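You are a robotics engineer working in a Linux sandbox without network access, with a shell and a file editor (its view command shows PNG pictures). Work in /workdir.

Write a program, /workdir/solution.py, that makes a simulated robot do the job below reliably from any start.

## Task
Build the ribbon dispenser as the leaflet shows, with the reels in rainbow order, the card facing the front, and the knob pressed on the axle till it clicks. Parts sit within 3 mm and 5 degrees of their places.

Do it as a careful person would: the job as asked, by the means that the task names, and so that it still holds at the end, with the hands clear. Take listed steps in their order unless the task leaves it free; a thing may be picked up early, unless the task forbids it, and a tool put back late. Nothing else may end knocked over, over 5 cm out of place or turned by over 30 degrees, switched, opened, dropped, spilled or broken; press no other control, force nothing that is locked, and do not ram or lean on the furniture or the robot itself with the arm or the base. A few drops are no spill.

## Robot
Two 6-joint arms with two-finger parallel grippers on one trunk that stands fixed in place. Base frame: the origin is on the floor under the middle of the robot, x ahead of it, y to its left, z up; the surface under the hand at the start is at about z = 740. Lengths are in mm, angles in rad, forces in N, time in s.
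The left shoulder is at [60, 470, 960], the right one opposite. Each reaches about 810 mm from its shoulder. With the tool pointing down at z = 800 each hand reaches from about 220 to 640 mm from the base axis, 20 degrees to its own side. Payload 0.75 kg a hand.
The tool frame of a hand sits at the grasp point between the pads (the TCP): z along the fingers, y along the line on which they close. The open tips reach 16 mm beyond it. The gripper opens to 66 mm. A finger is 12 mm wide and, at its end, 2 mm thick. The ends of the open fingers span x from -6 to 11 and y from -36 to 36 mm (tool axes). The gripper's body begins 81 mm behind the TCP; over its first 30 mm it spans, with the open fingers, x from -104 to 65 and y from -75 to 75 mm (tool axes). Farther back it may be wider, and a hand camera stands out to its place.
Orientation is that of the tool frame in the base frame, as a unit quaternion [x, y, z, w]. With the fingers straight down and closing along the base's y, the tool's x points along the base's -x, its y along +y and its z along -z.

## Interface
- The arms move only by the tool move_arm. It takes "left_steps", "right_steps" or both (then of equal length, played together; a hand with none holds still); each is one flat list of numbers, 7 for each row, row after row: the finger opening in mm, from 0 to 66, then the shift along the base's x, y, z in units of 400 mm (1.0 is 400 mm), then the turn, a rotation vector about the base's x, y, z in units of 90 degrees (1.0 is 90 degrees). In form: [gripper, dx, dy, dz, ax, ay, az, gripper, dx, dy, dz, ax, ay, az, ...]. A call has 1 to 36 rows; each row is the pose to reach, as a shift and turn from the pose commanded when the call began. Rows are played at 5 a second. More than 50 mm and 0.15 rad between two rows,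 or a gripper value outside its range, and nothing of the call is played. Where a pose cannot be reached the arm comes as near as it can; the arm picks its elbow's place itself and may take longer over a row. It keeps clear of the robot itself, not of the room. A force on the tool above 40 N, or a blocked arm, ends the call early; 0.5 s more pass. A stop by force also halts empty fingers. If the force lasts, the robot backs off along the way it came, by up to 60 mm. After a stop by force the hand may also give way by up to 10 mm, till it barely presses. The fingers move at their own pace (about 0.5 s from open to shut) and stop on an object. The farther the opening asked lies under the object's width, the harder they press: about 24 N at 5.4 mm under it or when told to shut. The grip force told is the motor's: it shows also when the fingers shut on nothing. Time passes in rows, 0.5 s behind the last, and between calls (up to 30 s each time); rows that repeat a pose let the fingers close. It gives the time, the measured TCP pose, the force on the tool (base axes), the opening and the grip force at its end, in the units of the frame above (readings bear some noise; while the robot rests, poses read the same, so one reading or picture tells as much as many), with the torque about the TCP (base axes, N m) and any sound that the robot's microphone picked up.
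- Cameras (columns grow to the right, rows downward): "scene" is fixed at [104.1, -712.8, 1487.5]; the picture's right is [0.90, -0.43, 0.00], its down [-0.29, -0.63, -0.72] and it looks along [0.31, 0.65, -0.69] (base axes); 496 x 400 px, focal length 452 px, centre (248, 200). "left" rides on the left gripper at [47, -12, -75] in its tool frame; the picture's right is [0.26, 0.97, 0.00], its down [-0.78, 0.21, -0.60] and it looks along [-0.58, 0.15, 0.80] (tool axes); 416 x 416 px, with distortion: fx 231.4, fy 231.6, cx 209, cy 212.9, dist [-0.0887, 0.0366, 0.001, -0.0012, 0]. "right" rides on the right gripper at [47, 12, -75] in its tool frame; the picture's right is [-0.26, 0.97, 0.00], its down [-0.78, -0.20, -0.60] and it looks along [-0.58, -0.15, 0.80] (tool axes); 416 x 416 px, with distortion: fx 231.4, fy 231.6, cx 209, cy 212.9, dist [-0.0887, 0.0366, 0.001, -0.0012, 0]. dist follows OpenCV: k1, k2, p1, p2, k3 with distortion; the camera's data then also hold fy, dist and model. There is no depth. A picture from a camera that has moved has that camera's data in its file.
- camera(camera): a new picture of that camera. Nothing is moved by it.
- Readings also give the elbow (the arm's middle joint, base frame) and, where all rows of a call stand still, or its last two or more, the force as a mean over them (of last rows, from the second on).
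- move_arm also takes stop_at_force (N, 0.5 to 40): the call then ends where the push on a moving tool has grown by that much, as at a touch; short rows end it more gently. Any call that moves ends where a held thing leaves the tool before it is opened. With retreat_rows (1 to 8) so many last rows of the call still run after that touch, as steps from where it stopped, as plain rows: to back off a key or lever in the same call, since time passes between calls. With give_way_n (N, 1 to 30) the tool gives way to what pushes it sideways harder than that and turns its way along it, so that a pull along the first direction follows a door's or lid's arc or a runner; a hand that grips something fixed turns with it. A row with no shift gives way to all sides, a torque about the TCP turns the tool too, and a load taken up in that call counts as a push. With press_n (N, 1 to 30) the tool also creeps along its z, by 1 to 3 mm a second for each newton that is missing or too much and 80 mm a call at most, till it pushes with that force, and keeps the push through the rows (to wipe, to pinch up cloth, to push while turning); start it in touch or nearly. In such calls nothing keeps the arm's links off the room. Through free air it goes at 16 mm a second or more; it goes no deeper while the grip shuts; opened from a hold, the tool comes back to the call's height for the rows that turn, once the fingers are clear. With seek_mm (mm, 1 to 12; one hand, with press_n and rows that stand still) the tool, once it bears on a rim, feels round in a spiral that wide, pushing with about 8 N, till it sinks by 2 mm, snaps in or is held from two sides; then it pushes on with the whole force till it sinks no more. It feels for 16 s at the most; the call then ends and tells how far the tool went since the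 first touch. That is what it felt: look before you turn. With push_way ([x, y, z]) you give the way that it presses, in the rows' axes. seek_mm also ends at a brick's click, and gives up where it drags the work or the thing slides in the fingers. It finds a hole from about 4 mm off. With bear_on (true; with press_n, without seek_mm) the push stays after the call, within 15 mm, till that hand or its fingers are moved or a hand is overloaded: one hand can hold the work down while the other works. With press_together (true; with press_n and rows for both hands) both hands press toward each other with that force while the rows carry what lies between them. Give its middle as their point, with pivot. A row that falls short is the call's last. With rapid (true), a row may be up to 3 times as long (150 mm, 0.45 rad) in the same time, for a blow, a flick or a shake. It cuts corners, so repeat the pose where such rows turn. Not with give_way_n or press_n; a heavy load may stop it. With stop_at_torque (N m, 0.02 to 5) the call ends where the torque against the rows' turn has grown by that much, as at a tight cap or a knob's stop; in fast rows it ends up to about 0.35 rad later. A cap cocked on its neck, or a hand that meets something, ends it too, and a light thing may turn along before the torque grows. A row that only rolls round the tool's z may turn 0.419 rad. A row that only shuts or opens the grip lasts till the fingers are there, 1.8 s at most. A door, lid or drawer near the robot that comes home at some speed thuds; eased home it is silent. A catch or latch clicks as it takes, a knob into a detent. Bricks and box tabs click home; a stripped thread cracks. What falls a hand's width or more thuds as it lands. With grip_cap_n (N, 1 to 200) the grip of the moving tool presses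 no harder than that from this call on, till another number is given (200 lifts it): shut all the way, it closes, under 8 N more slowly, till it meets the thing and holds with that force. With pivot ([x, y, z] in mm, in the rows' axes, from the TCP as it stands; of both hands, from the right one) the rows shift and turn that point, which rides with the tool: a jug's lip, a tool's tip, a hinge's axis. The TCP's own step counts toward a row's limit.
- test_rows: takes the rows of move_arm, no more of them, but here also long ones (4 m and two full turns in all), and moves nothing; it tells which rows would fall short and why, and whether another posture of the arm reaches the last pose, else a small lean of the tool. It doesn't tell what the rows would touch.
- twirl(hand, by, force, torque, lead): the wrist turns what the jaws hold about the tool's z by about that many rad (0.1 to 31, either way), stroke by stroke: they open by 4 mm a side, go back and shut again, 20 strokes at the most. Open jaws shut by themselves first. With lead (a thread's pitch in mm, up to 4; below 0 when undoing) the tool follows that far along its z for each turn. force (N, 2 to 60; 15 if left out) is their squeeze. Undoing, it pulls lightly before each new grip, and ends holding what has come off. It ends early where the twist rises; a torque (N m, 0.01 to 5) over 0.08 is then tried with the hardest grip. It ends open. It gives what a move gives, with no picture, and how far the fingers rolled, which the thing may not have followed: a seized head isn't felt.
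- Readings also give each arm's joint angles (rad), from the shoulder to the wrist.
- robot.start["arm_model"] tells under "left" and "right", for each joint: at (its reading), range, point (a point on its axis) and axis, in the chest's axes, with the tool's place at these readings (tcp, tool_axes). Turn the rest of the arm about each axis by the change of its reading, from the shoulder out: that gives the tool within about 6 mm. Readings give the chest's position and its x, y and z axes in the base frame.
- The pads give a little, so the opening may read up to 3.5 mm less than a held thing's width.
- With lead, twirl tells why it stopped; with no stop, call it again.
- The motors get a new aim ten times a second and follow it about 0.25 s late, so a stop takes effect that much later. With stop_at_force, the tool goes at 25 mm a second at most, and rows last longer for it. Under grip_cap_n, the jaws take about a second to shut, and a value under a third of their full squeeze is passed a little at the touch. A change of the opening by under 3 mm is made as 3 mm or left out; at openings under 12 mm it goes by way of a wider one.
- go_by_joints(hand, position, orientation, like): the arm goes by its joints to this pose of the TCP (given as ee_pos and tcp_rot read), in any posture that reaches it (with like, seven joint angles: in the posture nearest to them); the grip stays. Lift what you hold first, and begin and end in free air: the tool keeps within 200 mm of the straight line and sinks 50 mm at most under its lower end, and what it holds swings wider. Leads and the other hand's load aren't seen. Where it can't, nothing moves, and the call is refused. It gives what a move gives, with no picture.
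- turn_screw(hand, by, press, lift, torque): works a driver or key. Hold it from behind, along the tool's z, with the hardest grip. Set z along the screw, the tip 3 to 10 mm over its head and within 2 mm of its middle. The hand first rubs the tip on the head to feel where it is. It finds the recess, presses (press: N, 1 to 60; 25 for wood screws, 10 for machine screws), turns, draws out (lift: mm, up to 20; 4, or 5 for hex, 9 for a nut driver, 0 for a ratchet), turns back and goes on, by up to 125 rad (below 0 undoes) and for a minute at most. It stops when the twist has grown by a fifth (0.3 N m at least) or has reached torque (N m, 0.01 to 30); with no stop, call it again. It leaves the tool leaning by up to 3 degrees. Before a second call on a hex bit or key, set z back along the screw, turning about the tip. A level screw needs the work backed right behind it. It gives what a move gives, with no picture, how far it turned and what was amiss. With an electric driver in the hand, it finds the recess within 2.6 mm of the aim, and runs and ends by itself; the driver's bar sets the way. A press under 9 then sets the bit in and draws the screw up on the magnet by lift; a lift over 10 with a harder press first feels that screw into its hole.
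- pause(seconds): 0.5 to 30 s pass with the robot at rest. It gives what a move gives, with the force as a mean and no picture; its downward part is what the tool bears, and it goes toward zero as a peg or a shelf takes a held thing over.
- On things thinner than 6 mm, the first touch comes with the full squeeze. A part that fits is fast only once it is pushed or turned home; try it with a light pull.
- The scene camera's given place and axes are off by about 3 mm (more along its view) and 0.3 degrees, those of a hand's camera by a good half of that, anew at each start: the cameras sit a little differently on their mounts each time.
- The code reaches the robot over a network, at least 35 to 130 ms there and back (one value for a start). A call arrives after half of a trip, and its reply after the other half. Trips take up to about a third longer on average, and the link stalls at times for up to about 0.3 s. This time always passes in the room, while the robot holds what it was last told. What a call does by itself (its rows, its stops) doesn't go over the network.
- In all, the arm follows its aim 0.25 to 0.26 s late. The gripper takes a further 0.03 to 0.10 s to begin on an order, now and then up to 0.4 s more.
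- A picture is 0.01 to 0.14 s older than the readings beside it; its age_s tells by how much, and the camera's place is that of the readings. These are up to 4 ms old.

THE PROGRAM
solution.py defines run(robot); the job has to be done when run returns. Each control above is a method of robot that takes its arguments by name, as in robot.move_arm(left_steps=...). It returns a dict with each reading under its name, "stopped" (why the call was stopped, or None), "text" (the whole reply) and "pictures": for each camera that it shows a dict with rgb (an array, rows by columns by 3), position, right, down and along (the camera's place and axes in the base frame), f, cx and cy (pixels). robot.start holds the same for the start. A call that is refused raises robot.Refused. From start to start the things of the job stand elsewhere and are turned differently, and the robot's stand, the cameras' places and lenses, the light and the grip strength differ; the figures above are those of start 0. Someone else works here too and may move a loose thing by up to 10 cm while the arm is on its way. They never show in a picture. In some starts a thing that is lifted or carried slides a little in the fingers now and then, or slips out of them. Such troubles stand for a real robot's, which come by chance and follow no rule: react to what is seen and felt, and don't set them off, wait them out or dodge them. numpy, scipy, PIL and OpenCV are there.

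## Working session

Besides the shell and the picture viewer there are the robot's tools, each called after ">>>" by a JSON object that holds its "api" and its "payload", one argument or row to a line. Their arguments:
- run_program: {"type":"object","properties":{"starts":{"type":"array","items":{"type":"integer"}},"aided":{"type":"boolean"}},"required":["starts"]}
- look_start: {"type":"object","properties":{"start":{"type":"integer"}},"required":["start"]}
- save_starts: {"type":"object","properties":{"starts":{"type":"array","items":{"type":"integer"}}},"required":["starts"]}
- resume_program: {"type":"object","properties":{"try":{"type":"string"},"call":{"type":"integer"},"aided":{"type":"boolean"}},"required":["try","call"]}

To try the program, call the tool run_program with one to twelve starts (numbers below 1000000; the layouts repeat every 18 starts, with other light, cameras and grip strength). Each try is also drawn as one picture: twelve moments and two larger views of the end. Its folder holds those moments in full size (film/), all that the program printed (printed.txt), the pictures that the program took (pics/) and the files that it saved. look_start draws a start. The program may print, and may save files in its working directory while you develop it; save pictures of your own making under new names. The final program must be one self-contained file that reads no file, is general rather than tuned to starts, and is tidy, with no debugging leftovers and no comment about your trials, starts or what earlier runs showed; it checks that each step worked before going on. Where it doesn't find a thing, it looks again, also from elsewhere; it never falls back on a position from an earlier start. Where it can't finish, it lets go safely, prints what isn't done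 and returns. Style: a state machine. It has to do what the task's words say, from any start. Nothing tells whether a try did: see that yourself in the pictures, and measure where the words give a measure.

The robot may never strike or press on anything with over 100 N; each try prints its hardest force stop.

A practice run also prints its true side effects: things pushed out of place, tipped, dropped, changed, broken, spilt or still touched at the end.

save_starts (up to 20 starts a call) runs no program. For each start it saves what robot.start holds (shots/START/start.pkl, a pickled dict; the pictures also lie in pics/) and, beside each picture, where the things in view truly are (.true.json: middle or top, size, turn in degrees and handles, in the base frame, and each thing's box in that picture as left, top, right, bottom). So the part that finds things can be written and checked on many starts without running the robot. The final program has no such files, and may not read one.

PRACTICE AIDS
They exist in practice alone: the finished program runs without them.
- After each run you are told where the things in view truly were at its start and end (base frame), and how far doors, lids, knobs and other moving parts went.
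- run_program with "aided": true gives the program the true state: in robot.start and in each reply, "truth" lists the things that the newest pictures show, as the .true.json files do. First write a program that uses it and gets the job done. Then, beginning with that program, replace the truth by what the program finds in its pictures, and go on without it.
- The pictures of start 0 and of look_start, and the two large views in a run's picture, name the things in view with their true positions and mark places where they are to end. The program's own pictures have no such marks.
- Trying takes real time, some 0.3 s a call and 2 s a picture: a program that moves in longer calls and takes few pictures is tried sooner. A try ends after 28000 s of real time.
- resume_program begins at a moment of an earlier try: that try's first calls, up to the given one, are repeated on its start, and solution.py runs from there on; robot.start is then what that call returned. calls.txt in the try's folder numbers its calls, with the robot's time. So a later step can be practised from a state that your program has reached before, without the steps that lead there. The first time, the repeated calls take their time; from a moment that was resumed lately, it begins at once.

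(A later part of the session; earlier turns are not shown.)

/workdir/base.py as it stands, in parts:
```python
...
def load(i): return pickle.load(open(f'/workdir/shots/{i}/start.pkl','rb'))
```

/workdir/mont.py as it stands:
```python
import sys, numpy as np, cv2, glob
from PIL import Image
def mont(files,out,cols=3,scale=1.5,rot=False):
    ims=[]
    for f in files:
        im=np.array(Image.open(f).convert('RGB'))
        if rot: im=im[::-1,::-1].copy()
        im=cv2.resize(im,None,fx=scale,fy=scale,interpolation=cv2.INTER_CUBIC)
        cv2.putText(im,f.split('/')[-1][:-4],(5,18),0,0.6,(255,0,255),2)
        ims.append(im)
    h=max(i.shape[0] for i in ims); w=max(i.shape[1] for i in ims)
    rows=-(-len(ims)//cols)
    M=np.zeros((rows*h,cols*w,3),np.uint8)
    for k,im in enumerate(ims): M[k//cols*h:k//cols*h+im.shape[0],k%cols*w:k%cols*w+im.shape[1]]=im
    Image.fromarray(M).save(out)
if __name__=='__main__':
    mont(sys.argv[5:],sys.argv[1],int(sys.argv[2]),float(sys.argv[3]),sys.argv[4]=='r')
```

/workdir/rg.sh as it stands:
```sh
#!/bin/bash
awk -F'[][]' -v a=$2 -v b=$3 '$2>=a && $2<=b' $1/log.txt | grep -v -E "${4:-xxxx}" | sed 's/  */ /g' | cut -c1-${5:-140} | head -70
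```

View /workdir/tmp/m.png

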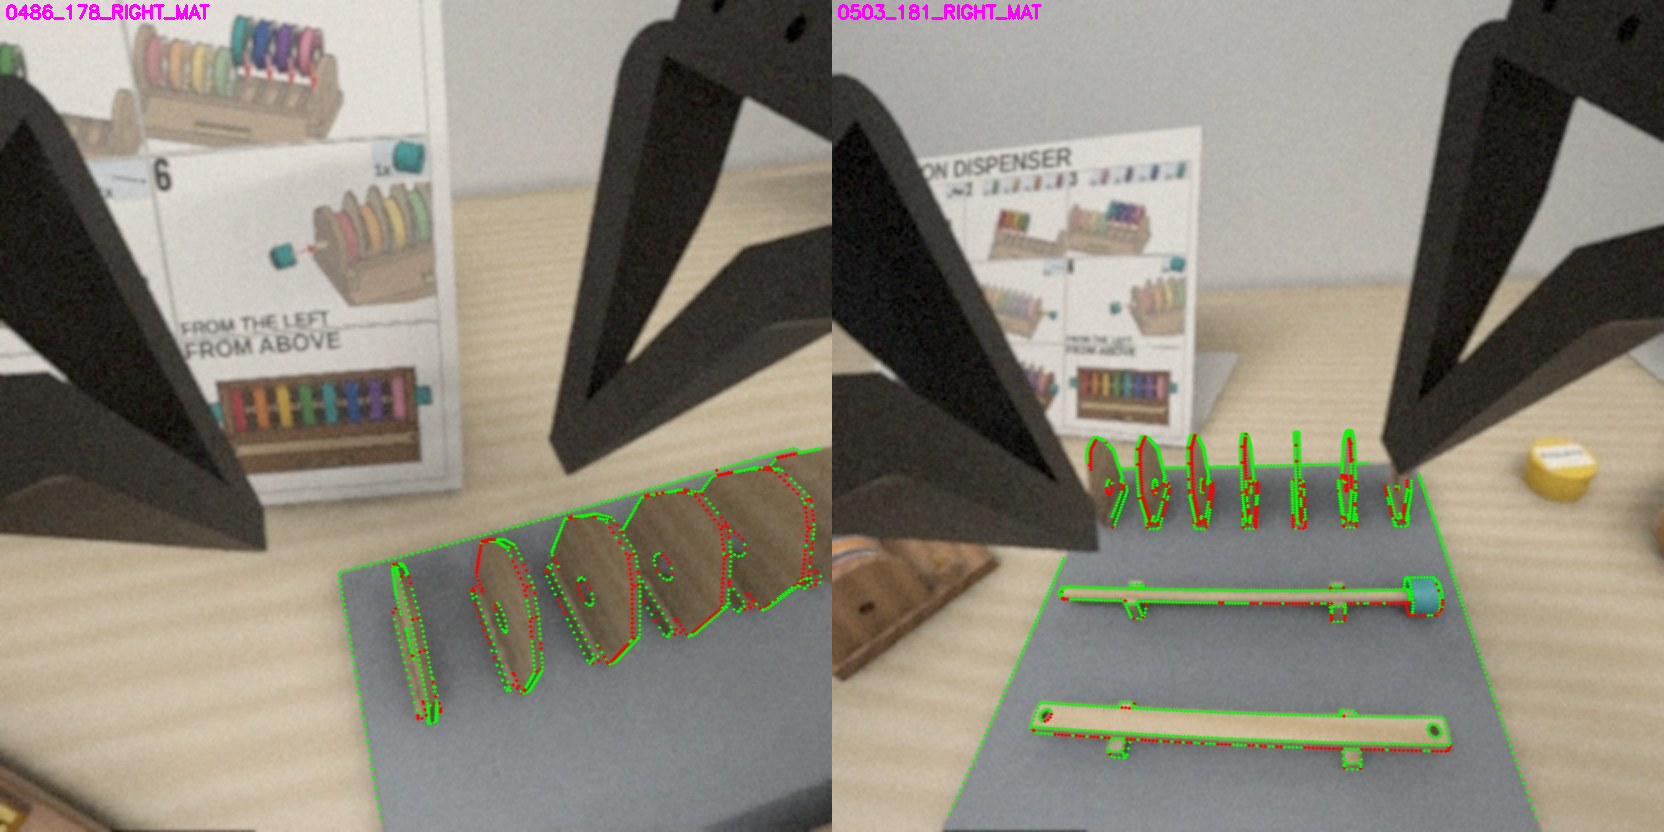

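```bash
cd /workdir; cat runs/03[35]_start*/log.txt | grep -E "fit [A-Z_]+ score" | awk '{s=int($5*20)/20; if ($7>0) c[$3" "s]++} END{for(k in c) print k, c[k]}' | sort -k1,1 -k2,2n | awk '{if($1!=p){printf "\n%s:",$1;p=$1}; printf " %s=%s",$2,$3}'; echo; ./rg.sh runs/035_start27 1120 1204 "travel|fit STAND" 210 | tail -62
```

```text
AXLE: 0=1 0.15=3 0.25=2 0.3=1 0.4=2 0.45=3 0.5=2 0.55=1 0.6=7 0.65=15 0.7=19 0.75=41 0.8=72 0.85=101 0.9=71 0.95=29
BAR: 0.65=1 0.7=3 0.75=9 0.8=15 0.85=29 0.9=17 0.95=7 1=13
CARD: 0.3=1 0.45=1 0.5=1 0.55=1 0.6=2 0.65=3 0.7=6 0.75=22 0.8=17 0.85=12 0.9=12 0.95=26 1=1
DIVIDER: 0.55=4 0.6=10 0.65=36 0.7=70 0.75=93 0.8=124 0.85=134 0.9=183 0.95=56
KNOB: 0.6=5 0.65=5 0.7=7 0.75=9 0.8=14 0.85=5 0.9=12 0.95=15
LEFT_MAT: 0.1=1 0.8=20 0.85=90 0.9=141 0.95=21
REEL: 0.2=2 0.25=2 0.3=6 0.6=2 0.7=27 0.75=60 0.8=145 0.85=278 0.9=239 0.95=86 1=1
RIGHT_MAT: 0.65=5 0.7=4 0.75=15 0.8=80 0.85=65 0.9=45 0.95=28 1=4
STAND: 0=3 0.15=1 0.25=7 0.3=7 0.35=2 0.55=1 0.6=3 0.65=27 0.7=104 0.75=242 0.8=513 0.85=614 0.9=474 0.95=81
[1132] glide left by [ -0.4 1.3 -16.7] err [ 4.5 -3.7 2.9] r[-0.6 -0.7 -0.1] lead [0.6 0.2 0.3] F [ 1.7 -1.4 4.7] w 42.1
[1133] glide left by [-4.5 3.7 -4.8] err [ 1.1 -0.9 -0.4] r[-0.3 -0.4 -0.1] lead [0.6 0.3 1.4] F [ 1.9 -1.7 4.1] w 42.1
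[1134] glide left by [-1.1 0.9 -4.4] err [-0.5 0.7 -0.7] r[ 0.2 -0. -0.1] lead [ 1.5 -0.8 1.8] F [0.4 0. 2.7] w 42.1
[1135] glide left by [ 0.5 -0.7 -4.1] err [-0.2 0.9 -0.1] r[ 0.1 -0. 0. ] lead [ 1.5 -1.3 1.5] F [0.5 0.7 3.8] w 42.1
[1136] glide left by [ 0.2 -0.9 -4.7] err [0.1 0.5 0.5] r[ 0.1 -0.2 0.1] lead [ 1.4 -1.3 1. ] F [0.2 1.2 3.5] w 42.1
[1137] glide left by [-0.1 -0.5 -5.3] err [-0.9 1. -0.9] r[0.3 0.2 0.2] lead [ 2.3 -2. 2.1] F [-1.9 1.6 3.8] w 42.1
[1138] glide left by [ 0.9 -1. -3.9] err [-0.4 -0.5 -0.1] r[-0.2 0. 0.1] lead [ 2.4 -0.9 1.8] F [0.1 0.5 4.2] w 42.1
[1139] grip left 0 -> 20.9 25.0 hand moved [-0.1 -0.3 0. ] r[-0.2 -0.1 -0.2]
[1140] glide left by [ 0. 0. 10.] err [ 0.3 -0.9 -1. ] r[-0.3 0.1 -0.1] lead [ 6.3 -3.7 15.9] F [ 3.5 -3.7 -6. ] w 20.9
[1141] glide left by [-0.3 0.9 16. ] err [ 1.5 -0.2 0.2] r[-0.2 -0.3 0.3] lead [ 4.5 -3.4 15.3] F [ 5.1 -4.1 -6. ] w 20.9
[1142] glide left by [-1.5 0.2 4.8] err [-1.5 1.6 -1.2] r[ 0.1 0.2 -0.1] lead [ 6.1 -4.8 16.4] F [ 1.7 -1.1 -6.4] w 20.9
[1144] fit KNOB score 0.73 n 51 moved [0.2 0.1 0.5] r[-0. 0. 0.] sd [0.3 0.1 0.3] r[0.4 0.6 0.3] 0.08s
[1144] ===== choose knob t=1451 real 708
[1144] ===== mount_knob knob t=1451 real 708
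[1148] fit KNOB score 0.69 n 47 moved [ 0.4 -0. 2.3] r[ 0. -4.1 -0. ] sd [0.6 0.6 0.8] r[0.7 2.9 0.7] 0.08s
[1150] fit KNOB score 0.64 n 52 moved [-0.9 -0. -1.2] r[ 0. -0.1 -0. ] sd [0.3 0.1 0.3] r[0.3 0.7 0.3] 0.09s
[1150] fit KNOB score 0.64 n 47 moved [-0. -0.4 -0.5] r[0. 0. 0.] sd [0.4 0.5 0.5] r[0.7 0.7 0.7] 0.05s
[1155] fit AXLE score 0.88 n 82 moved [1.9 0.4 1. ] r[-0. -0.6 -0.1] sd [0.5 0.2 0.5] r[1.5 0.7 0.7] 0.02s
[1156] glide right by [ 4.9 3.3 -11.7] err [-0.4 0.9 0.3] r[0.1 0.3 0.4] lead [4.1 4.1 5.4] F [-8.7 -4. 1.9] w 65.9
[1158] fit AXLE score 0.76 n 78 moved [0.4 0. 0.1] r[ 0.1 -0.1 -0.2] sd [0.5 0.2 0.4] r[1.5 0.7 0.7] 0.07s
[1159] glide right by [ 0.5 -1.5 -16.2] err [3.1 2.3 2. ] r[ 0.2 -0.6 0.1] lead [1.3 2.1 3.4] F [ 3.6 -0.2 2.4] w 41.8
[1160] glide right by [-3.1 -2.3 -4.7] err [0.3 1. 0.3] r[ 0.1 -0.5 -0.1] lead [1.9 1.6 3.5] F [2.4 0.1 3.1] w 41.8
[1161] glide right by [-0.3 -1. -5. ] err [-1.8 0.1 -1.6] r[-0.2 0.3 -0. ] lead [3.8 2.1 5.2] F [-4.8 -1.6 3.5] w 41.8
[1162] glide right by [ 1.8 -0.1 -3.1] err [-2.9 -0.1 -0.9] r[-0.1 0.5 0.2] lead [5.7 2.3 5.3] F [-7.3 -2.6 3.8] w 41.8
[1163] glide right by [ 2.9 0.1 -3.8] err [-0.8 1. 0.2] r[ 0.1 0. -0. ] lead [5. 1.3 4.6] F [-4.7 -2.5 3.7] w 41.8
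[1164] glide right by [ 0.8 -1. -4.8] err [-0.9 0.5 -0.7] r[-0.1 0.2 0. ] lead [5.5 1.2 5.4] F [-6.8 -2.5 3.6] w 41.8
[1165] glide right by [ 0.9 -0.5 -3.9] err [-0.9 0.4 -0.1] r[-0.1 0.1 0. ] lead [5.9 1.1 5.1] F [-8.2 -4.1 3.4] w 41.8
[1166] grip right 0 -> 20.9 24.7 hand moved [1. 0.4 0. ] r[ 0.1 -0.1 0.1]
[1169] fit KNOB score 0.67 n 51 moved [-0.9 -0. -1.2] r[ 0. -0. -0.] sd [0.3 0.1 0.3] r[0.3 0.7 0.3] 0.09s
[1169] fit KNOB score 0.00 n 0 moved [-0. 0. -0.] r[-0. -0. -0.] sd [0.7 0.7 0.7] r[0.7 0.7 0.7] 0.00s
[1170] glide left by [ 1.8 -5.3 -5.5] err [ 0.9 -1.1 -0.3] r[-0.5 -0.1 0.1] lead [ 1.9 -4.4 5.5] F [-5.8 8.5 1.6] w 20.9
[1171] glide left by [-0.5 0.1 -5.2] err [-0.1 -0.2 -0.1] r[-0.2 0.1 0. ] lead [ 2.3 -4.8 5.4] F [-5.5 6.1 3. ] w 20.9
[1172] glide left by [ 0.5 -0.8 -5.5] err [-0.7 0. 0.8] r[-0. -0.3 0.1] lead [ 3. -5. 4.6] F [-3.9 6.2 3.2] w 20.9
[1173] glide left by [ 1.1 -1.1 -6.3] err [-0.2 0.1 -0.8] r[ 0. -0.2 0.1] lead [ 2.9 -5.1 5.8] F [-5.6 9.2 1.8] w 20.9
[1174] glide left by [ 0.6 -1.2 -4.7] err [-0.9 1. -0.6] r[0.5 0.1 0.1] lead [ 3.7 -6. 5.9] F [-5. 7.2 1.9] w 20.9
[1175] glide left by [ 1.3 -2. -4.9] err [-1.7 -0.5 -1. ] r[-0.1 0.2 -0.6] lead [ 4.9 -5.1 6.6] F [-5.9 5.9 2. ] w 20.9
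[1178] fit KNOB score 0.66 n 50 moved [-0.9 -0.1 -1.2] r[0. 0.2 0. ] sd [0.3 0.1 0.4] r[0.3 0.6 0.3] 0.09s
[1178] fit KNOB score 0.00 n 0 moved [0. 0. 0.] r[-0. 0. -0.] sd [0.7 0.7 0.7] r[0.7 0.7 0.7] 0.00s
[1179] glide left by [ 3.1 -3.3 1.1] err [ 0.3 -0.7 0.4] r[-0.4 0.1 -0.1] lead [ 3.8 -4.7 5.8] F [-7.3 7.9 2.2] w 20.9
[1179] TIP [-21.2 0.1 0.4]
[1180] glide left by [ 0.8 -2.1 -0.4] err [0.3 0.6 0.4] r[ 0.1 -0.1 0.4] lead [ 3.6 -5.6 5.6] F [-5.6 7.6 1.7] w 20.9
[1180] TIP [-19.5 0.5 0.4]
[1181] glide left by [ 2.2 -7.2 -0.4] err [1.2 0.1 0.4] r[-0.1 -0.2 -0. ] lead [ 2.6 -5.3 5.5] F [-6.5 9.3 2.1] w 20.9
[1181] TIP [-11.7 1.1 0.4] right [113.3 24. 34.3]
[1182] glide left by [ 0.2 -3.8 -0.4] err [0.1 2.2 0.1] r[ 0. -0. -0.2] lead [ 3. -7.5 5.7] F [-8.2 11.1 4.5] w 20.9
[1182] TIP [-10.1 0.9 0.1] right [113.4 24. 34.3]
[1183] glide left by [ 1.3 -6. -0.1] err [-0.5 4.3 -1. ] r[0.6 0.4 0.4] lead [ 3.3 -10.4 6.7] F [-10.8 16.9 5.8] w 20.9
[1183] TIP [-8.2 1. -1. ] right [114.9 24.3 34.1]
[1183] ===== press knob t=1498 real 743
[1184] TIP 8 [-7.8 1.1 -1.3] right [115. 24.4 34.1] [-18.9 -3.7 6.5] [ 5.2 -4.8 5.6] ['.3] r[-0. -0. 0.]', ' r[-0.1 0.1 0. ]'] [array([0., 0., 0.]), array([-2.5, -0. , 0. ])]
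[1185] TIP 11 [-7.7 1.1 -1.1] right [115.2 24.5 34.1] [-15.3 -2.4 5.6] [ 4.9 -3.3 6.9] ['.1] r[-0. -0. 0.]', ' r[-0.1 0.1 0. ]'] [array([-0. , -0. , 0.2]), array([-4.8, -0. , 0. ])]
[1186] TIP 14 [-7.5 1.3 -1.1] right [115.2 24.8 34. ] [-16.3 -3.3 6.4] [ 8.3 1.8 10.5] ['.1] r[-0. -0. 0.]', ' r[ 0. -0.1 -0.2]'] [array([-0. , -0.1, 0.3]), array([-8.5, -0.2, 0. ])]
[1187] TIP 17 [-7.3 1.3 -1.2] right [115.2 24.9 34.1] [-15.3 -2.1 5.2] [10.8 -3.9 10.7] [' r[-0. 0. 0.1]', ' r[-0.1 -0.2 -0.3]'] [array([ 0.3, -0.3, 0.4]), array([-12. , -0.5, 0.1])]
[1188] TIP 20 [-5.5 1.1 -2.6] right [115. 25.2 34.2] [-17.8 -2.6 5. ] [ 12.2 -11.8 9.5] [' r[-0. 0. 0.1]', ' r[-0.1 -0.1 -0.6]'] [array([ 2.2, -0.5, 0.5]), array([-15.7, -0.9, 0.1])]
[1189] TIP 23 [-3.7 1. -1.7] right [112.8 25.8 34.1] [-19.3 -2.9 3.6] [12.8 -6.3 9.5] [' r[ 0.3 0.2 -0.2]', ' r[-0.1 -0.2 -0.5]'] [array([ 4.2, -0.5, 1.6]), array([-19.7, -1.4, 0. ])]
[1190] TIP 24 [-3.7 1.2 -1.7] right [113. 26.5 34.1] [-24.1 -4.3 6.5] [ 14.5 -15. 8. ] [' r[ 0.5 0.2 -0.1]', ' r[-0.5 -0.3 -0.5]'] [array([ 6.1, -0.5, 2.1]), array([-23.7, -2.4, 0. ])]
[1191] TIP 25 [-3.5 1.4 -1.7] right [112.8 26.7 34.2] [-16.7 -1.9 8.6] [17.9 -8. 7.6] ['.7] r[0.5 0.2 0.2]', ' r[-0.3 -0.5 -0. ]'] [array([ 6.5, -0.7, 2.6]), array([-27.7, -3.9, -0.1])]
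[1192] TIP 26 [-1.7 1.1 -2.2] right [112.7 26.9 34. ] [-24.4 -4.2 8. ] [18.9 -0.8 8.9] [' r[ 0.1 0.2 -0.3]', ' r[-0.3 -0.6 -0.2]'] [array([10.2, -1. , 3.1]), array([-30.9, -5.6, -0.1])]
[1193] TIP 27 [-1.1 1.2 -2. ] right [111.9 26.7 33.8] [-21.6 -3.5 8.4] [19.3 -2.1 7.4] ['. ] r[0. 0.3 0.5]', ' r[-0.2 -0.5 -0.3]'] [array([11.2, -1.1, 3.9]), array([-34.2, -7.3, -0.1])]
[1194] TIP 28 [-1.1 1.2 -2. ] right [111.3 26.9 33.6] [-36.4 -7.6 9.7] [21.6 1.7 5.5] ['. ] r[0.2 0.4 0.4]', ' r[ 0.1 -0.4 -0.6]'] [array([13.8, -1.3, 4.6]), array([-37.6, -8.9, 0.1])]
[1195] TIP 29 [-1. 1.9 -1.9] right [111.1 26.9 33.6] [-29.4 -3.5 9.8] [22.5 -0.9 4.8] ['.9] r[0.4 0.2 0.4]', ' r[ 0.1 -0.1 -0.8]'] [array([13.8, -1.6, 5.3]), array([-40.6, -10.6, 0.4])]
[1196] TIP 30 [-0.3 3.1 -1.9] right [111. 26.4 33.6] [-21.3 -0.2 10.8] [23.5 -5.5 3.7] ['.9] r[0.2 0. 0. ]', ' r[-0.1 0.1 -0.8]'] [array([14. , -2.3, 6. ]), array([-43.6, -12.3, 0.8])]
```

```bash
cd /workdir; ./rg.sh runs/035_start27 1197 1250 "travel|fit STAND|glide" 190 | cut -c1-130 | head -50; ls runs/035_start27/ov | sed -n '/^114/p;/^115/p;/^116/p;/^117/p;/^12[0-4]/p' | tr '\n' ' '
```

```text
[1197] TIP 31 [-0.1 3.2 -1.9] right [111.1 26.3 33.5] [-39.4 -3.8 9.3] [24.4 -4.1 4.2] ['.9] r[0.2 0. 0. ]', ' r[-0.1 0.1 -0.8]'] 
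[1198] TIP 32 [-0.1 3.2 -1.9] right [111.1 26.3 33.6] [-37.4 -3.6 7.5] [26.1 -2.5 4.2] ['.9] r[0.2 0. 0. ]', ' r[-0. 0. -0.6]'] [a
[1199] TIP 33 [-0. 3.3 -1.8] right [111.2 26.1 33.7] [-37.3 -1.8 10.5] [25.2 -5.4 4. ] [' r[ 0.3 -0.1 -0.1]', ' r[-0.1 0.2 -0.5]']
[1200] TIP 34 [ 0. 3.4 -1.9] right [111.3 26.1 33.6] [-24.9 3.7 10. ] [27. -3. 4.4] [' r[ 0.2 -0.1 -0.1]', ' r[-0.1 0.2 -0.5]'] [a
[1201] TIP eased [ 1.4 3.4 -1.8] right [112.4 26.1 33.6] [-17.8 -2.7 4.7] [-0.3 -4.9 4.4]
[1201] TROUBLE the knob did not click
[1201] ===== recover knob t=1521 real 769
[1202] grip right 26.9 -> 26.6 0.0 hand moved [ 0.2 -0.3 -0.1] r[-0. -0.1 0.2]
[1215] fit RIGHT_MAT score 0.82 n 712 moved [ 0.9 -0.3 -0.3] r[-0. -0. 0.1] sd [0.4 0.2 0.5] r[0.1 0.1 0.1] 0.06s
[1217] ===== choose knob t=1550 real 801
[1217] ===== mount_knob knob t=1550 real 801
[1220] fit AXLE score 0.83 n 78 moved [-0.1 -0.9 1.3] r[ 0.1 -0.5 -0.4] sd [0.5 0.2 0.5] r[1.5 0.7 0.7] 0.03s
[1223] fit AXLE score 0.79 n 80 moved [ 0.2 -0. 0. ] r[-0. 0.2 0.4] sd [0.5 0.2 0.4] r[1.5 0.7 0.7] 0.08s
[1231] grip right 0 -> 20.9 25.5 hand moved [ 2.2 0.2 -1.3] r[ 0.1 -0.8 -0.2]
[1231] ===== press knob t=1568 real 822
[1232] TIP 8 [ 0.6 0.3 -1.8] right [115. 19.8 33.6] [-14.9 -2.4 4.9] [ 3.1 -1.7 2.7] [' r[ 0.1 -0.1 0.1]', '.1] r[-0. -0. 0.]'] [a
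[1233] TIP 11 [ 0.7 0.3 -1.8] right [114.9 19.8 33.5] [-15. -2.1 5.6] [ 4.4 -5.9 2.5] [' r[ 0.2 0. -0.1]', ' r[-0. 0.2 0.1]'] [arr
[1234] TIP 14 [ 0.8 0.3 -1.7] right [114.7 20.7 33.1] [-9.8 -1.3 5.7] [ 7.7 -6.1 4.2] [' r[-0. 0.3 -0.3]', ' r[-0.2 -0.1 -0.3]'] [
[1235] TIP 17 [ 0.8 0.5 -1.7] right [114.7 20.8 32.9] [-23.4 -4. 6.8] [11. -0.7 4.4] [' r[ 0.2 0.3 -0.1]', ' r[-0.3 -0.1 -0.4]'] [
[1236] TIP 20 [ 0.7 0.7 -1.9] right [114.8 21.1 32.7] [-19.6 -3.2 10.7] [12.7 0.2 5.9] [' r[ 0.4 0.1 -0.1]', ' r[-0.3 -0.2 -0.4]']
[1237] TIP 23 [ 0.7 0.7 -1.9] right [114.9 21.2 32.7] [-25.4 -4.4 10.5] [15.2 -3.2 5.7] [' r[ 0.4 0.1 -0.1]', ' r[-0.3 -0.1 -0.5]'
[1238] TIP 24 [ 0.9 1. -1.9] right [115.1 21.7 32.7] [-17.6 -1.9 14. ] [17.8 -0.6 7.5] [' r[ 0.4 -0. -0.1]', ' r[-0.2 -0.3 -0.6]']
[1239] TIP 25 [ 1. 1. -1.9] right [115.1 21.8 32.7] [-28.4 -5. 14.3] [19.1 1.7 5.2] [' r[ 0.4 -0.1 -0.1]', ' r[-0.2 -0.3 -0.6]'] [
[1240] TIP 26 [ 1.5 1.1 -1.9] right [115.4 21.8 32.8] [-22.7 -1.5 19.5] [ 19.3 -10.5 2.6] [' r[ 0.1 -0.1 -0.1]', ' r[-0.4 -0.2 -0.
[1241] TIP 27 [ 1.6 1.2 -1.9] right [115.1 21.8 32.8] [-29.9 -3. 15.9] [20.1 4.3 1.5] [' r[ 0.2 -0.1 -0.1]', ' r[-0.3 -0.3 -0.3]']
[1242] TIP 28 [ 1.9 1.2 -1.8] right [114.9 21.7 32.9] [-26. -2.5 17.1] [20.9 -3.7 0.8] [' r[-0.2 0.1 -0.2]', ' r[-0.3 -0.3 -0.3]']
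[1243] TIP 29 [ 2. 1.2 -1.8] right [114.2 21.4 32.8] [-34.8 -2.9 14.8] [22.6 5.3 1.2] [' r[ 0. -0. -0.1]', ' r[-0.2 -0.2 -0.3]'] [
[1244] TIP 30 [ 2. 1.2 -1.8] right [113.8 21.4 32.8] [-33. -3.4 13.5] [23.1 -1. 1.1] [' r[ 0. -0. -0.2]', ' r[-0.1 -0.1 -0.4]'] [a
[1245] TIP 31 [ 2.1 1.2 -1.7] right [113.2 21.3 33.2] [-33.6 -1.8 13.4] [22.8 3. -0.6] [' r[ 0. -0. -0.1]', ' r[ 0.1 0. -0.5]'] [a
[1246] TIP 32 [ 2.4 1.1 -1.9] right [113.1 21.3 33.2] [-32.7 -1.7 13.9] [26. 1.8 1. ] [' r[ 0.1 -0.1 -0.1]', ' r[ 0.1 0. -0.5]'] [
[1247] TIP 33 [ 2.4 1.1 -1.9] right [113.1 21.3 33.2] [-33.2 -2.8 15.1] [26.3 -3.5 1. ] [' r[ 0.1 -0.1 -0.1]', ' r[ 0.2 0.1 -0.5]'
[1248] TIP 34 [ 2.5 1.2 -1.9] right [113.2 21.3 33.2] [-32.8 -0.9 13.8] [27.1 -6.1 0.8] [' r[ 0.1 -0.1 -0.1]', ' r[ 0.2 0.3 -0.4]'
[1249] TIP eased [ 2.7 1. -1.9] right [113.4 20.8 33.7] [-4.3 0.3 5. ] [-1.2 -8. 2.3]
[1249] TROUBLE the knob did not click
[1249] ===== recover knob t=1591 real 848
[1250] grip right 26.9 -> 26.6 0.1 hand moved [-0.1 0. -0.1] r[ 0.1 -0.1 0.1]
1144_412_KNOB.jpg 1148_413_STAND.jpg 1148_414_KNOB.jpg 1150_415_STAND.jpg 1150_416_STAND.jpg 1150_417_KNOB.jpg 1150_418_KNOB.jpg 1155_419_STAND.jpg 1155_420_AXLE.jpg 1158_421_STAND.jpg 1158_422_AXLE.jpg 1169_423_STAND.jpg 1169_424_STAND.jpg 1169_425_KNOB.jpg 1169_426_KNOB.jpg 1178_427_STAND.jpg 1178_428_STAND.jpg 1178_429_KNOB.jpg 1178_430_KNOB.jpg 1210_431_STAND.jpg 1215_432_RIGHT_MAT.jpg 1220_433_STAND.jpg 1220_434_AXLE.jpg 1223_435_STAND.jpg 1223_436_AXLE.jpg 
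```

View /workdir/runs/035_start27/film.png

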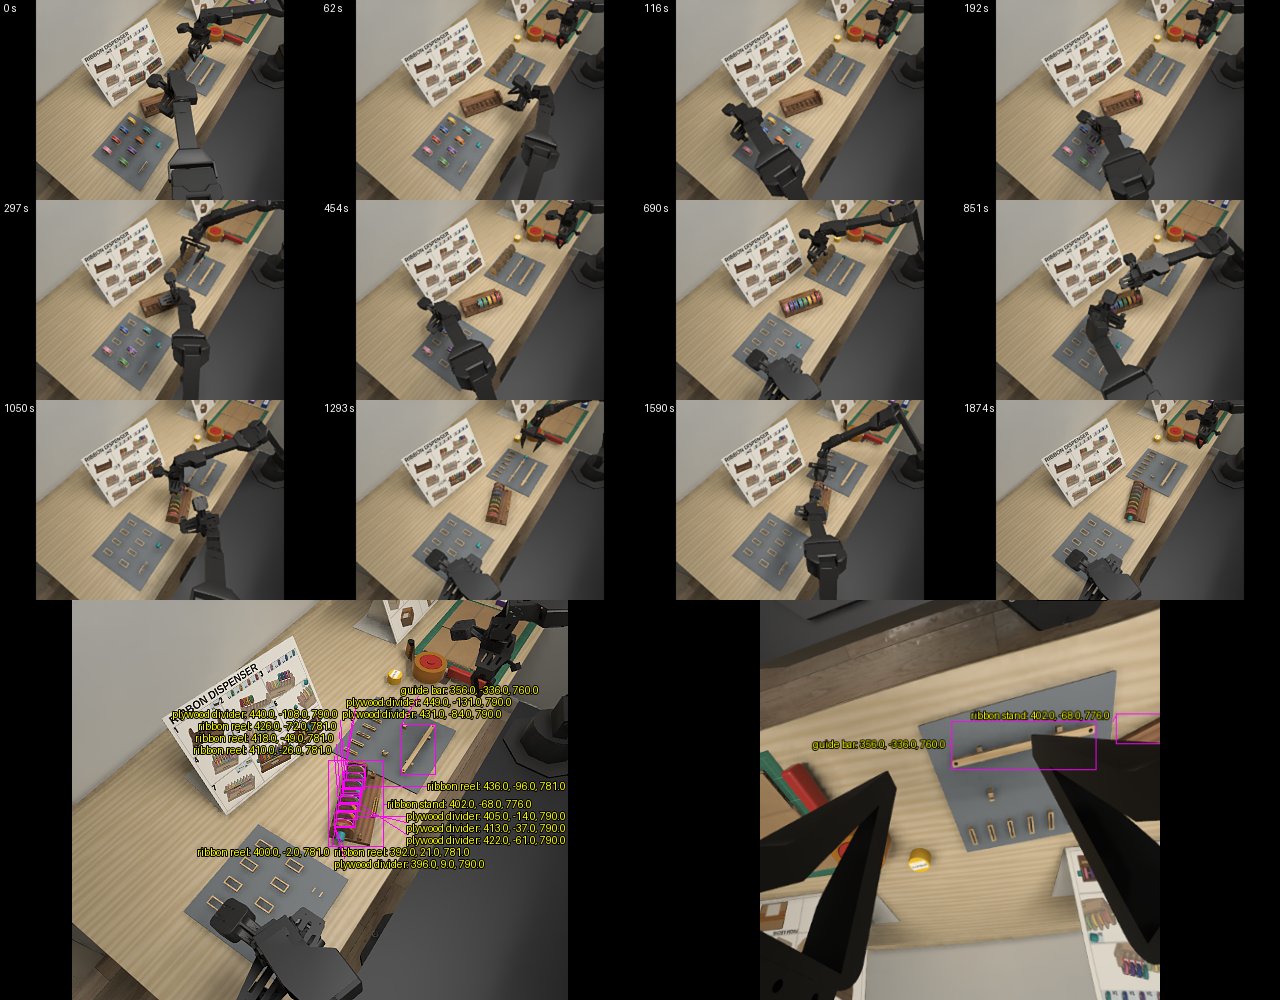

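```bash
cd /workdir; grep REPLY runs/035_start27/log.txt | cut -c1-260 | tail -8; tail -8 runs/035_start27/printed.txt | cut -c1-200; ls runs/035_start27/ov | tail -8; python3 mont.py tmp/m.png 3 0.7 6 runs/035_start27/ov/1144_412* runs/035_start27/ov/1148_414* runs/035_start27/ov/1178_429* runs/035_start27/ov/1178_427* runs/035_start27/ov/1210_431* runs/035_start27/ov/1223_436*
```

```text
[1295] REPLY move_arm stopped in row 3 (left hand): the force on the tool passed its limit at 40 N (the readings are from  | 
[1384] REPLY move_arm stopped in row 3 (left hand): the force on the tool passed its limit at 40 N (the readings are from  | 
[1428] REPLY move_arm stopped in row 3 (left hand): the force on the tool passed its limit at 40 N (the readings are from  | 
Trouble: the knob did not click.
Trouble: the knob did not click.
Trouble: the knob did not click.
Trouble: the knob did not click.
Trouble: the knob did not click.
Trouble: the knob did not click.
Not done: knob, guide bar, card.
calls 1440 sim 1874 s, real 1157 s
1365_453_STAND.jpg
1365_454_AXLE.jpg
1393_455_STAND.jpg
1398_456_RIGHT_MAT.jpg
1403_457_STAND.jpg
1403_458_AXLE.jpg
1406_459_STAND.jpg
1406_460_AXLE.jpg
```

View /workdir/tmp/m.png

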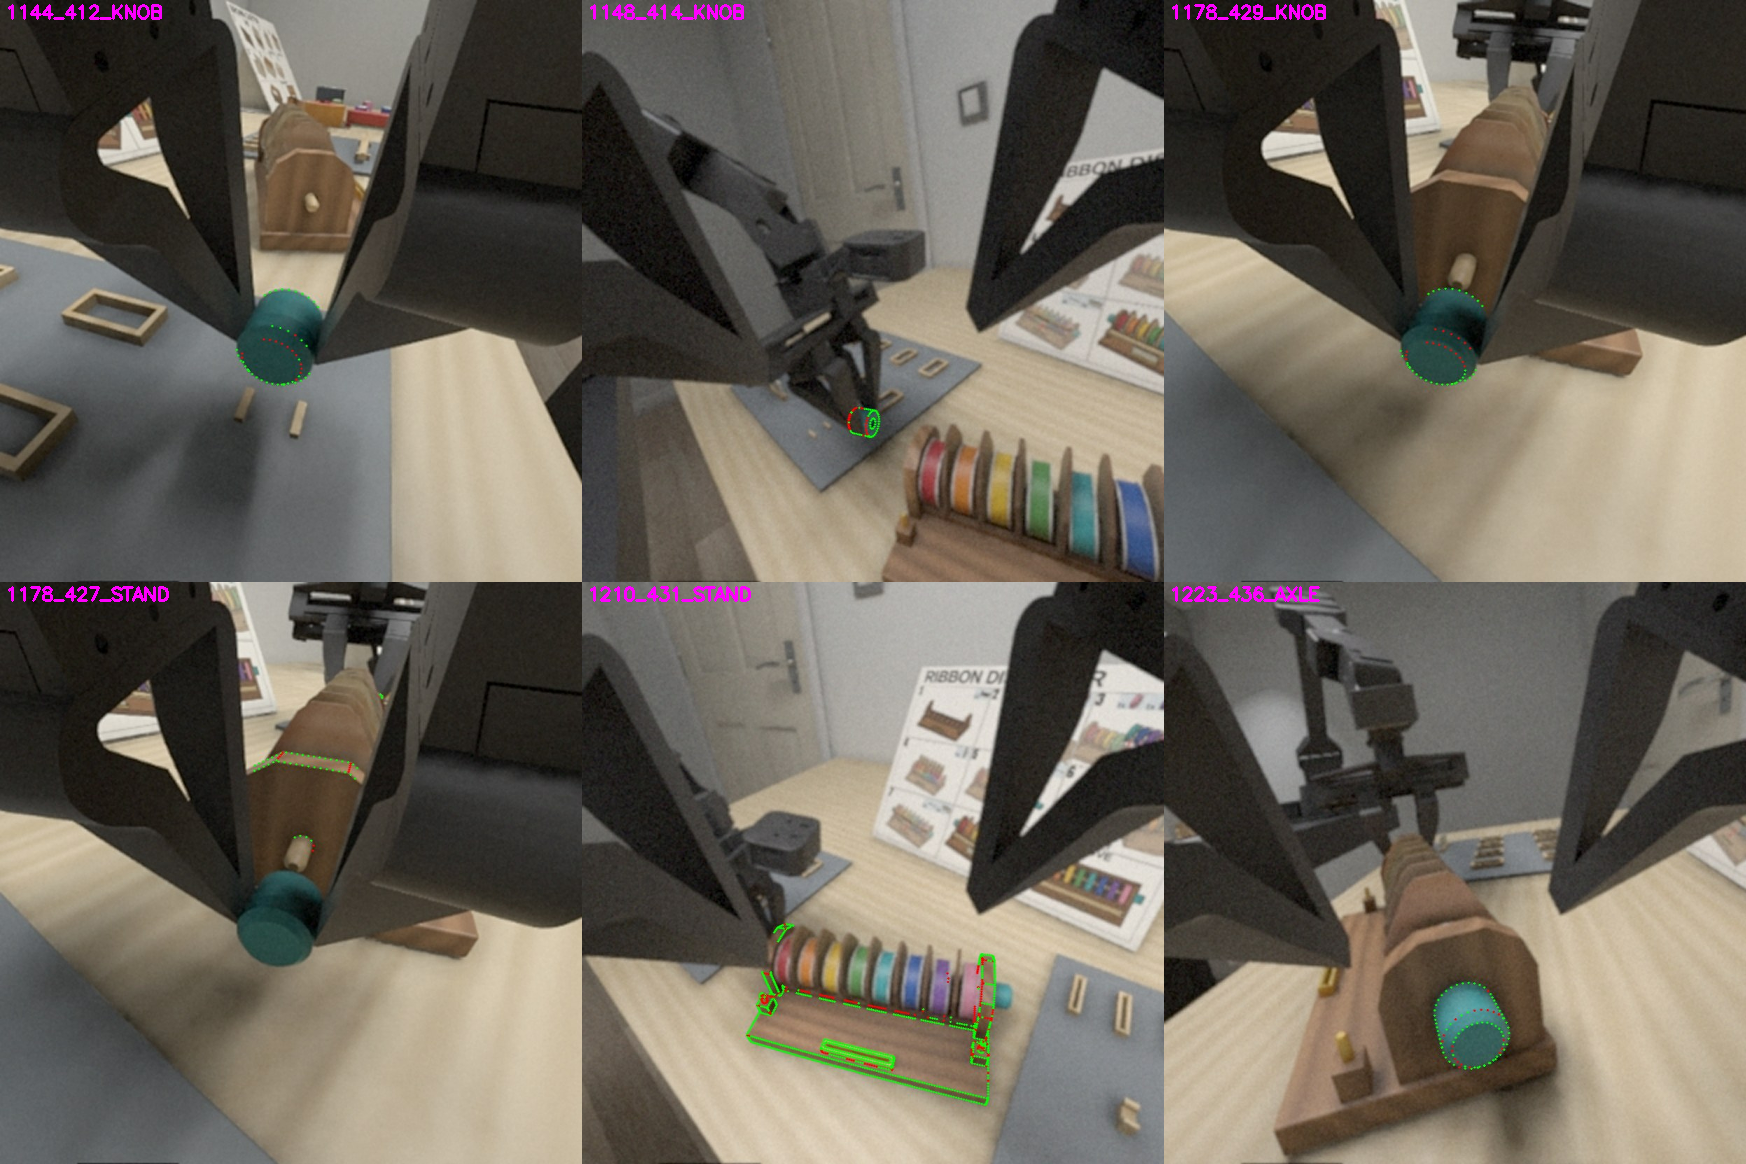

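```bash
cd /workdir; for d in runs/033_start20 runs/033_start21 runs/035_start2[35689] runs/035_start30; do echo $d; grep -B1 -A2 -E "REPLY.*snap" $d/log.txt | grep TIP | sed 's/  */ /g' | cut -c1-105; done; grep -h -E "REPLY" runs/035_start25/log.txt | cut -c1-200
```

```text
runs/033_start20
[1155] TIP 23 [-1.1 0.4 -1.5] right [113.7 23. 33.2] [-11.7 -1.9 9.3] [14.5 -1.7 10.2] ['.3] r[0.4 0.3 0.
[1156] TIP 24 [-0.1 0.6 -1.1] right [112.9 23.2 32.9] [-25.4 -6.5 8.9] [16.5 2.6 7.8] ['.9] r[0.5 0.4 0.2
[1157] TIP eased [ 1.6 0.8 -1.3] right [114. 21.9 32.7] [4.8 2.7 8.7] [-1. -7.5 3.6]
runs/033_start21
[1269] TIP 26 [-3.3 3.3 -0.9] right [111.3 24.3 31.8] [-23.4 -15.8 5.7] [18. 0.7 5.5] ['.8] r[0.2 0. 0.6]
[1270] TIP 27 [-2.6 3.4 -0.3] right [109.7 23.1 31.7] [-15.8 1.8 6.1] [25. -5.2 8. ] [' r[-0. -0. 0.4]', 
[1271] TIP eased [-2.3 2.4 -0.2] right [109.9 23.5 32.1] [ -5.5 -13.8 3.3] [-0.6 -1.4 2.3]
runs/035_start23
[1164] TIP 20 [-2. 0.9 -1.8] right [114. 23.8 33.2] [-13. -4.8 5.8] [ 11.9 -14.3 7.2] ['.6] r[0.4 0.3 0.1
[1165] TIP 23 [-1. 1.2 -2. ] right [113.9 24.3 33.1] [-16. -5.7 7.3] [ 15.6 -14.2 10. ] ['.8] r[0.6 0.4 0
[1166] TIP eased [ 0.1 1.6 -2. ] right [115.2 24.4 33.3] [2.4 1.5 8.5] [-0.7 0.4 2.3]
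runs/035_start25
[1141] TIP 24 [-0.6 0.6 -1.9] right [113.2 22.2 32.6] [-20.2 1. 9.8] [17.8 6.5 8.9] ['.8] r[0.9 0.2 0.1]'
[1142] TIP 25 [ 0.7 0.7 -1.5] right [113.3 22.3 32.5] [-20.2 1.7 10.8] [20. 6.9 7.9] ['.4] r[0.5 0.4 0.2]
[1143] TIP eased [ 2.3 0.6 -1.4] right [114.7 21.6 32.7] [ 0.6 -0.2 8.6] [ -2.3 -10.6 3.2]
runs/035_start26
[1193] TIP 25 [-0.6 0.2 -1.7] right [114.7 22. 33.7] [-23.9 0.5 6.1] [ 14. -12.9 7.7] [' r[ 0.5 0.3 -0.1]
[1194] TIP 26 [ 0.6 0.4 -1.5] right [114.5 22.1 33.7] [-15.8 1.2 7.8] [ 16.9 -14.1 7.6] ['.6] r[0.1 0.2 0
[1195] TIP eased [ 1.1 0.6 -1.6] right [114.3 22.7 33.5] [ 4.9 -0.3 7. ] [-1.8 0. 3.6]
runs/035_start28
[1160] TIP 24 [-1.1 2.3 -0.9] right [115.5 25.7 31.6] [-24.4 -14.1 11.7] [12.3 -0.7 5.3] ['.1] r[0.1 0.3 
[1161] TIP 25 [ 0.2 2.5 -0.5] right [114.7 25.3 30.9] [-19.9 -9.3 12.1] [13.9 -8.8 6. ] [' r[-0.1 -0.1 -0
[1162] TIP eased [ 0.6 2.7 -0.3] right [114.9 24.8 32.3] [-3.8 -1.5 2.7] [ 1.4 -16. 3.7]
runs/035_start29
[1111] TIP 23 [-3. 1.7 -0.9] right [115.6 22.6 31.7] [-21.5 -2.7 10.5] [ 22.1 -13.6 13. ] [' r[ 0.3 -0.1 
[1112] TIP 24 [-2.1 1.1 -0.4] right [115.4 22.8 31.3] [-19.8 -4. 7.6] [ 23.7 -12.6 12.5] ['.6] r[0.1 0.1 
[1113] TIP eased [-1.6 1.3 -0.2] right [115.4 23.3 31.7] [-4.2 -3.3 5.9] [-3.3 3.1 3.2]
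runs/035_start30
[1139] TIP 25 [-2.5 1.8 -1.1] right [113.9 23.6 32.1] [-20.6 -9.3 5.5] [21. -9.9 10.7] [' r[ 0.4 -0. 0.4]
[1140] TIP 26 [-1.3 1.4 -0.5] right [113.3 23.7 31.9] [-21.7 -9.1 6.1] [ 23.8 -11.3 11. ] [' r[ 0.1 -0.1 
[1141] TIP eased [-1.2 1.5 -0.6] right [113.1 23.5 32. ] [-3.4 -9.4 6.1] [-4.1 4.4 3.5]
[1142] REPLY move_arm  | heard: snap
```

```bash
cd /workdir; ./rg.sh runs/035_start24 112 145 "xxx" 190 | head -24; ./rg.sh runs/033_start22 0 400 xxx 190 >/dev/null; grep -B4 -A1 "held thing" runs/033_start22/log.txt | cut -c1-190; ls runs/035_start24/ov | sed -n '/^01[3-6]/p' | tr '\n' ' '; ls runs/033_start22/ov | tail -12 | tr '\n' ' '; ls runs/035_start24/pics | head -5
```

```text
[112] glide left by [-0.5 -0.3 -4.9] err [-0.7 0.9 -0.5] r[0.2 0.5 0.1] lead [ 0.2 -1.4 1.6] F [-0.2 1.2 3. ] w 34.0
[113] glide left by [ 0.7 -0.9 -4. ] err [ 1.3 -0.8 0.1] r[-0.2 -0.2 -0.2] lead [-1.3 -0.2 1.3] F [ 3.2 -1.5 3.8] w 34.0
[114] glide left by [-1.3 0.8 -4.5] err [ 0.1 0.1 -0.5] r[ 0.3 -0.1 -0.1] lead [-0.7 -0.6 1.8] F [ 0.9 -0.3 4.3] w 34.0
[115] grip left 0 -> 13.3 25.6 hand moved [ 0.1 -0.3 -0.3] r[ 0. -0.1 -0. ]
[116] glide left by [ 0. 0. 10.] err [-1.9 0.6 -5.7] r[0.2 0.2 0. ] lead [ 4.2 -3.5 19.9] F [ 8.9 -5.8 -3.7] w 13.3
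[117] REPLY move_arm stopped in row 3 (left hand): the held thing left the tool; the commanded pose is now the measured o | 
[117] TROUBLE the left arm was stopped
[117] ===== recover orange reel t=190 real 85
[118] grip left 6.0 -> 5.9 0.0 hand moved [ 0.2 0. -0. ] r[-0. 0. -0.]
[119] glide left by [ 0. 0. 10.] err [-0.3 -0.6 1.5] r[-0.2 -0.1 0.2] lead [ 3.5 -1.9 13.7] F [ 0. 1. -5.8] w 5.9
[120] glide left by [ 0.3 0.6 13.6] err [-0.1 -0.5 0.4] r[-0.1 -0.1 0.1] lead [ 3.2 -1.4 13.9] F [-1.8 0.9 -6.1] w 5.9
[121] glide left by [ 0. 0. 50.] err [ 1.4 1.3 -1.3] r[ 0.3 -0.1 0.2] lead [ 0.5 -1.7 15.3] F [-0.2 1.6 -7.5] w 65.9
[122] travel left [260. 400. 990.] margin 86 err [ 6.8 -5. 3.7] r[-0.5 -0.3 0.3]
[124] travel right [ 260. -400. 990.] margin 86 err [-0.8 -0.5 -4.3] r[-0.2 0.7 -0.2]
[126] travel left [384.2 37.9 979.5] margin 68 err [-2.3 5.6 -7.9] r[0.9 0.7 0.4]
[128] fit STAND score 0.84 n 982 moved [0. 0.3 0.1] r[ 0. -0. 0.1] sd [0.2 0.2 0.4] r[0.1 0.1 0.2] 0.12s
[129] travel left [260. 400. 990.] margin 86 err [ 0.5 -2.6 -4.4] r[ 0.5 0.9 -0.6]
[131] travel left [357.3 299.5 950.5] margin 93 err [-3.6 3.2 -4.5] r[0.4 0.8 0.4]
[133] fit LEFT_MAT score 0.91 n 769 moved [-0.3 0.1 -0.1] r[-0. 0. -0.] sd [0.2 0.2 0.4] r[0.1 0.1 0.1] 0.09s
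[134] travel left [260. 400. 990.] margin 86 err [ 1.6 -1.4 -5.2] r[ 0.3 0.9 -0.3]
[136] travel right [ 338.1 -351.1 954.5] margin 64 err [-1.7 -0.8 1.8] r[ 0.2 0.2 -0.6]
[138] fit RIGHT_MAT score 0.88 n 1036 moved [0.5 0.5 0.3] r[ 0. -0. -0.] sd [0.3 0.2 0.5] r[0.1 0.1 0.1] 0.26s
[139] travel right [ 260. -400. 990.] margin 86 err [-2.3 -1. -8.6] r[-0.7 1.7 0.3]
[140] ===== choose orange reel t=224 real 97
[146]   glide left by [ 0.3 -1.5 -2. ] err [1.1 0.1 0.4] r[ 0.  -0.2  0.1] lead [ 0.3 -1.5  3.7] F [ 2.6 -2.2  3.7] w 33.9
[147]   glide left by [-1.1 -0.1 -5. ] err [ 0.8 -0.   1. ] r[ 0.  -0.4  0.2] lead [ 0.2 -1.4  2.9] F [ 2.5 -0.9  3.1] w 33.9
[148]   grip left 0 -> 13.3 25.2 hand moved [-0.4  0.  -0.9] r[ 0.1  0.1 -0.3]
[149]   glide left by [ 0.  0. 10.] err [-2.8  1.4 -9. ] r[0.4 0.7 0.1] lead [ 5.8 -5.4 28.6] F [ 7.8 -7.6 -5.5] w 13.3
[150] REPLY move_arm stopped in row 3 (left hand): the held thing left the tool; the commanded pose is now the measured o | 
[150] TROUBLE the left arm was stopped
0133_41_LEFT_MAT.jpg 0138_42_RIGHT_MAT.jpg 0143_43_STAND.jpg 0143_44_REEL.jpg 0150_45_STAND.jpg 0155_46_LEFT_MAT.jpg 0160_47_RIGHT_MAT.jpg 0165_48_STAND.jpg 0165_49_REEL.jpg 0220_58_STAND.jpg 0220_59_REEL.jpg 0227_60_STAND.jpg 0232_61_LEFT_MAT.jpg 0237_62_RIGHT_MAT.jpg 0242_63_STAND.jpg 0242_64_REEL.jpg 0249_65_STAND.jpg 0254_66_LEFT_MAT.jpg 0259_67_RIGHT_MAT.jpg 0264_68_STAND.jpg 0264_69_REEL.jpg 000_left.json
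000_left.png
000_right.json
000_right.png
000_scene.json
```

```bash
cd /workdir; python3 mont.py tmp/m.png 2 0.9 4 runs/035_start24/ov/0133_41* runs/035_start24/ov/0143_44* $(ls runs/033_start22/ov/*LEFT_MAT* | tail -1) runs/033_start22/ov/0264_69*; python3 - <<'E'
import pickle
rec=pickle.load(open('/workdir/runs/035_start24/rec.pkl','rb'))
for n,name,k,q in rec:
    if n in (115,116,117): print(n,q['text'][:900] if n==117 else (q['t'],q['left_ee_pos']))
E
grep -E "=====" runs/035_start24/log.txt | head -12 | cut -c1-60; grep -E "=====" runs/033_start22/log.txt | head -14 | cut -c1-60
```

```text
115 (186.6, [432.9, 217.6, 804.0])
116 (187.9, [431.1, 218.2, 808.3])
117 t: 189.6
left_ee_pos: [428.6, 220.6, 823.8]
left_tcp_rot: [-0.02, 0.996, 0.012, 0.083]
left_wrist_force: [-2.1, 1.6, -0.7]
left_ft_torque: [-0.12, -0.15, -0.03]
left_grip_width: 0.0
left_finger_force: 20.4
left_joint angles: [0.649, 0.45, 0.0, 1.778, -0.169, 0.805, 0.799]
left_elbow: [207.1, 358.9, 1203.9]
right_ee_pos: [255.4, -406.4, 1000.5]
right_tcp_rot: [-0.014, 0.999, -0.013, -0.027]
right_wrist_force: [0.1, -1.5, -0.3]
right_ft_torque: [0.0, 0.03, -0.02]
right_grip_width: 65.9
right_finger_force: 0.0
right_joint angles: [0.323, -0.452, 0.0, 2.21, -0.009, 1.443, 0.295]
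right_elbow: [-13.9, -495.0, 1256.1]
left joints allow a turn about the tool's z of: [3.84, -2.269]
chest position: [0.1, -0.0, 960.1]
chest axes: [[1.0, 0.0, 0.0], [0.0, 1.0, 0.0], [0.0, 0.0, 1.0]]
stopped in row 3 (left hand): the held thing left the tool; the commanded pose is now the measured one
[0] ===== look_around reel t=0 real 0
[14] ===== calibrate reel t=24 real 15
[54] ===== choose red reel t=108 real 49
[54] ===== take red reel t=108 real 49
[73] ===== choose red reel t=130 real 58
[73] ===== put red reel t=130 real 58
[93] ===== let_go red reel t=154 real 74
[97] ===== confirm red reel t=160 real 75
[99] ===== choose orange reel t=162 real 76
[99] ===== take orange reel t=162 real 76
[117] ===== recover orange reel t=190 real 85
[140] ===== choose orange reel t=224 real 97
[0] ===== look_around reel t=0 real 0
[14] ===== calibrate reel t=27 real 15
[54] ===== choose red reel t=109 real 46
[54] ===== drag_stand red reel t=109 real 46
[84] ===== choose red reel t=146 real 63
[84] ===== take red reel t=146 real 63
[105] ===== choose red reel t=173 real 74
[105] ===== put red reel t=173 real 74
[126] ===== let_go red reel t=196 real 88
[130] ===== confirm red reel t=202 real 91
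[132] ===== choose orange reel t=203 real 92
[132] ===== take orange reel t=203 real 92
[150] ===== recover orange reel t=228 real 102
[173] ===== choose orange reel t=263 real 115
```

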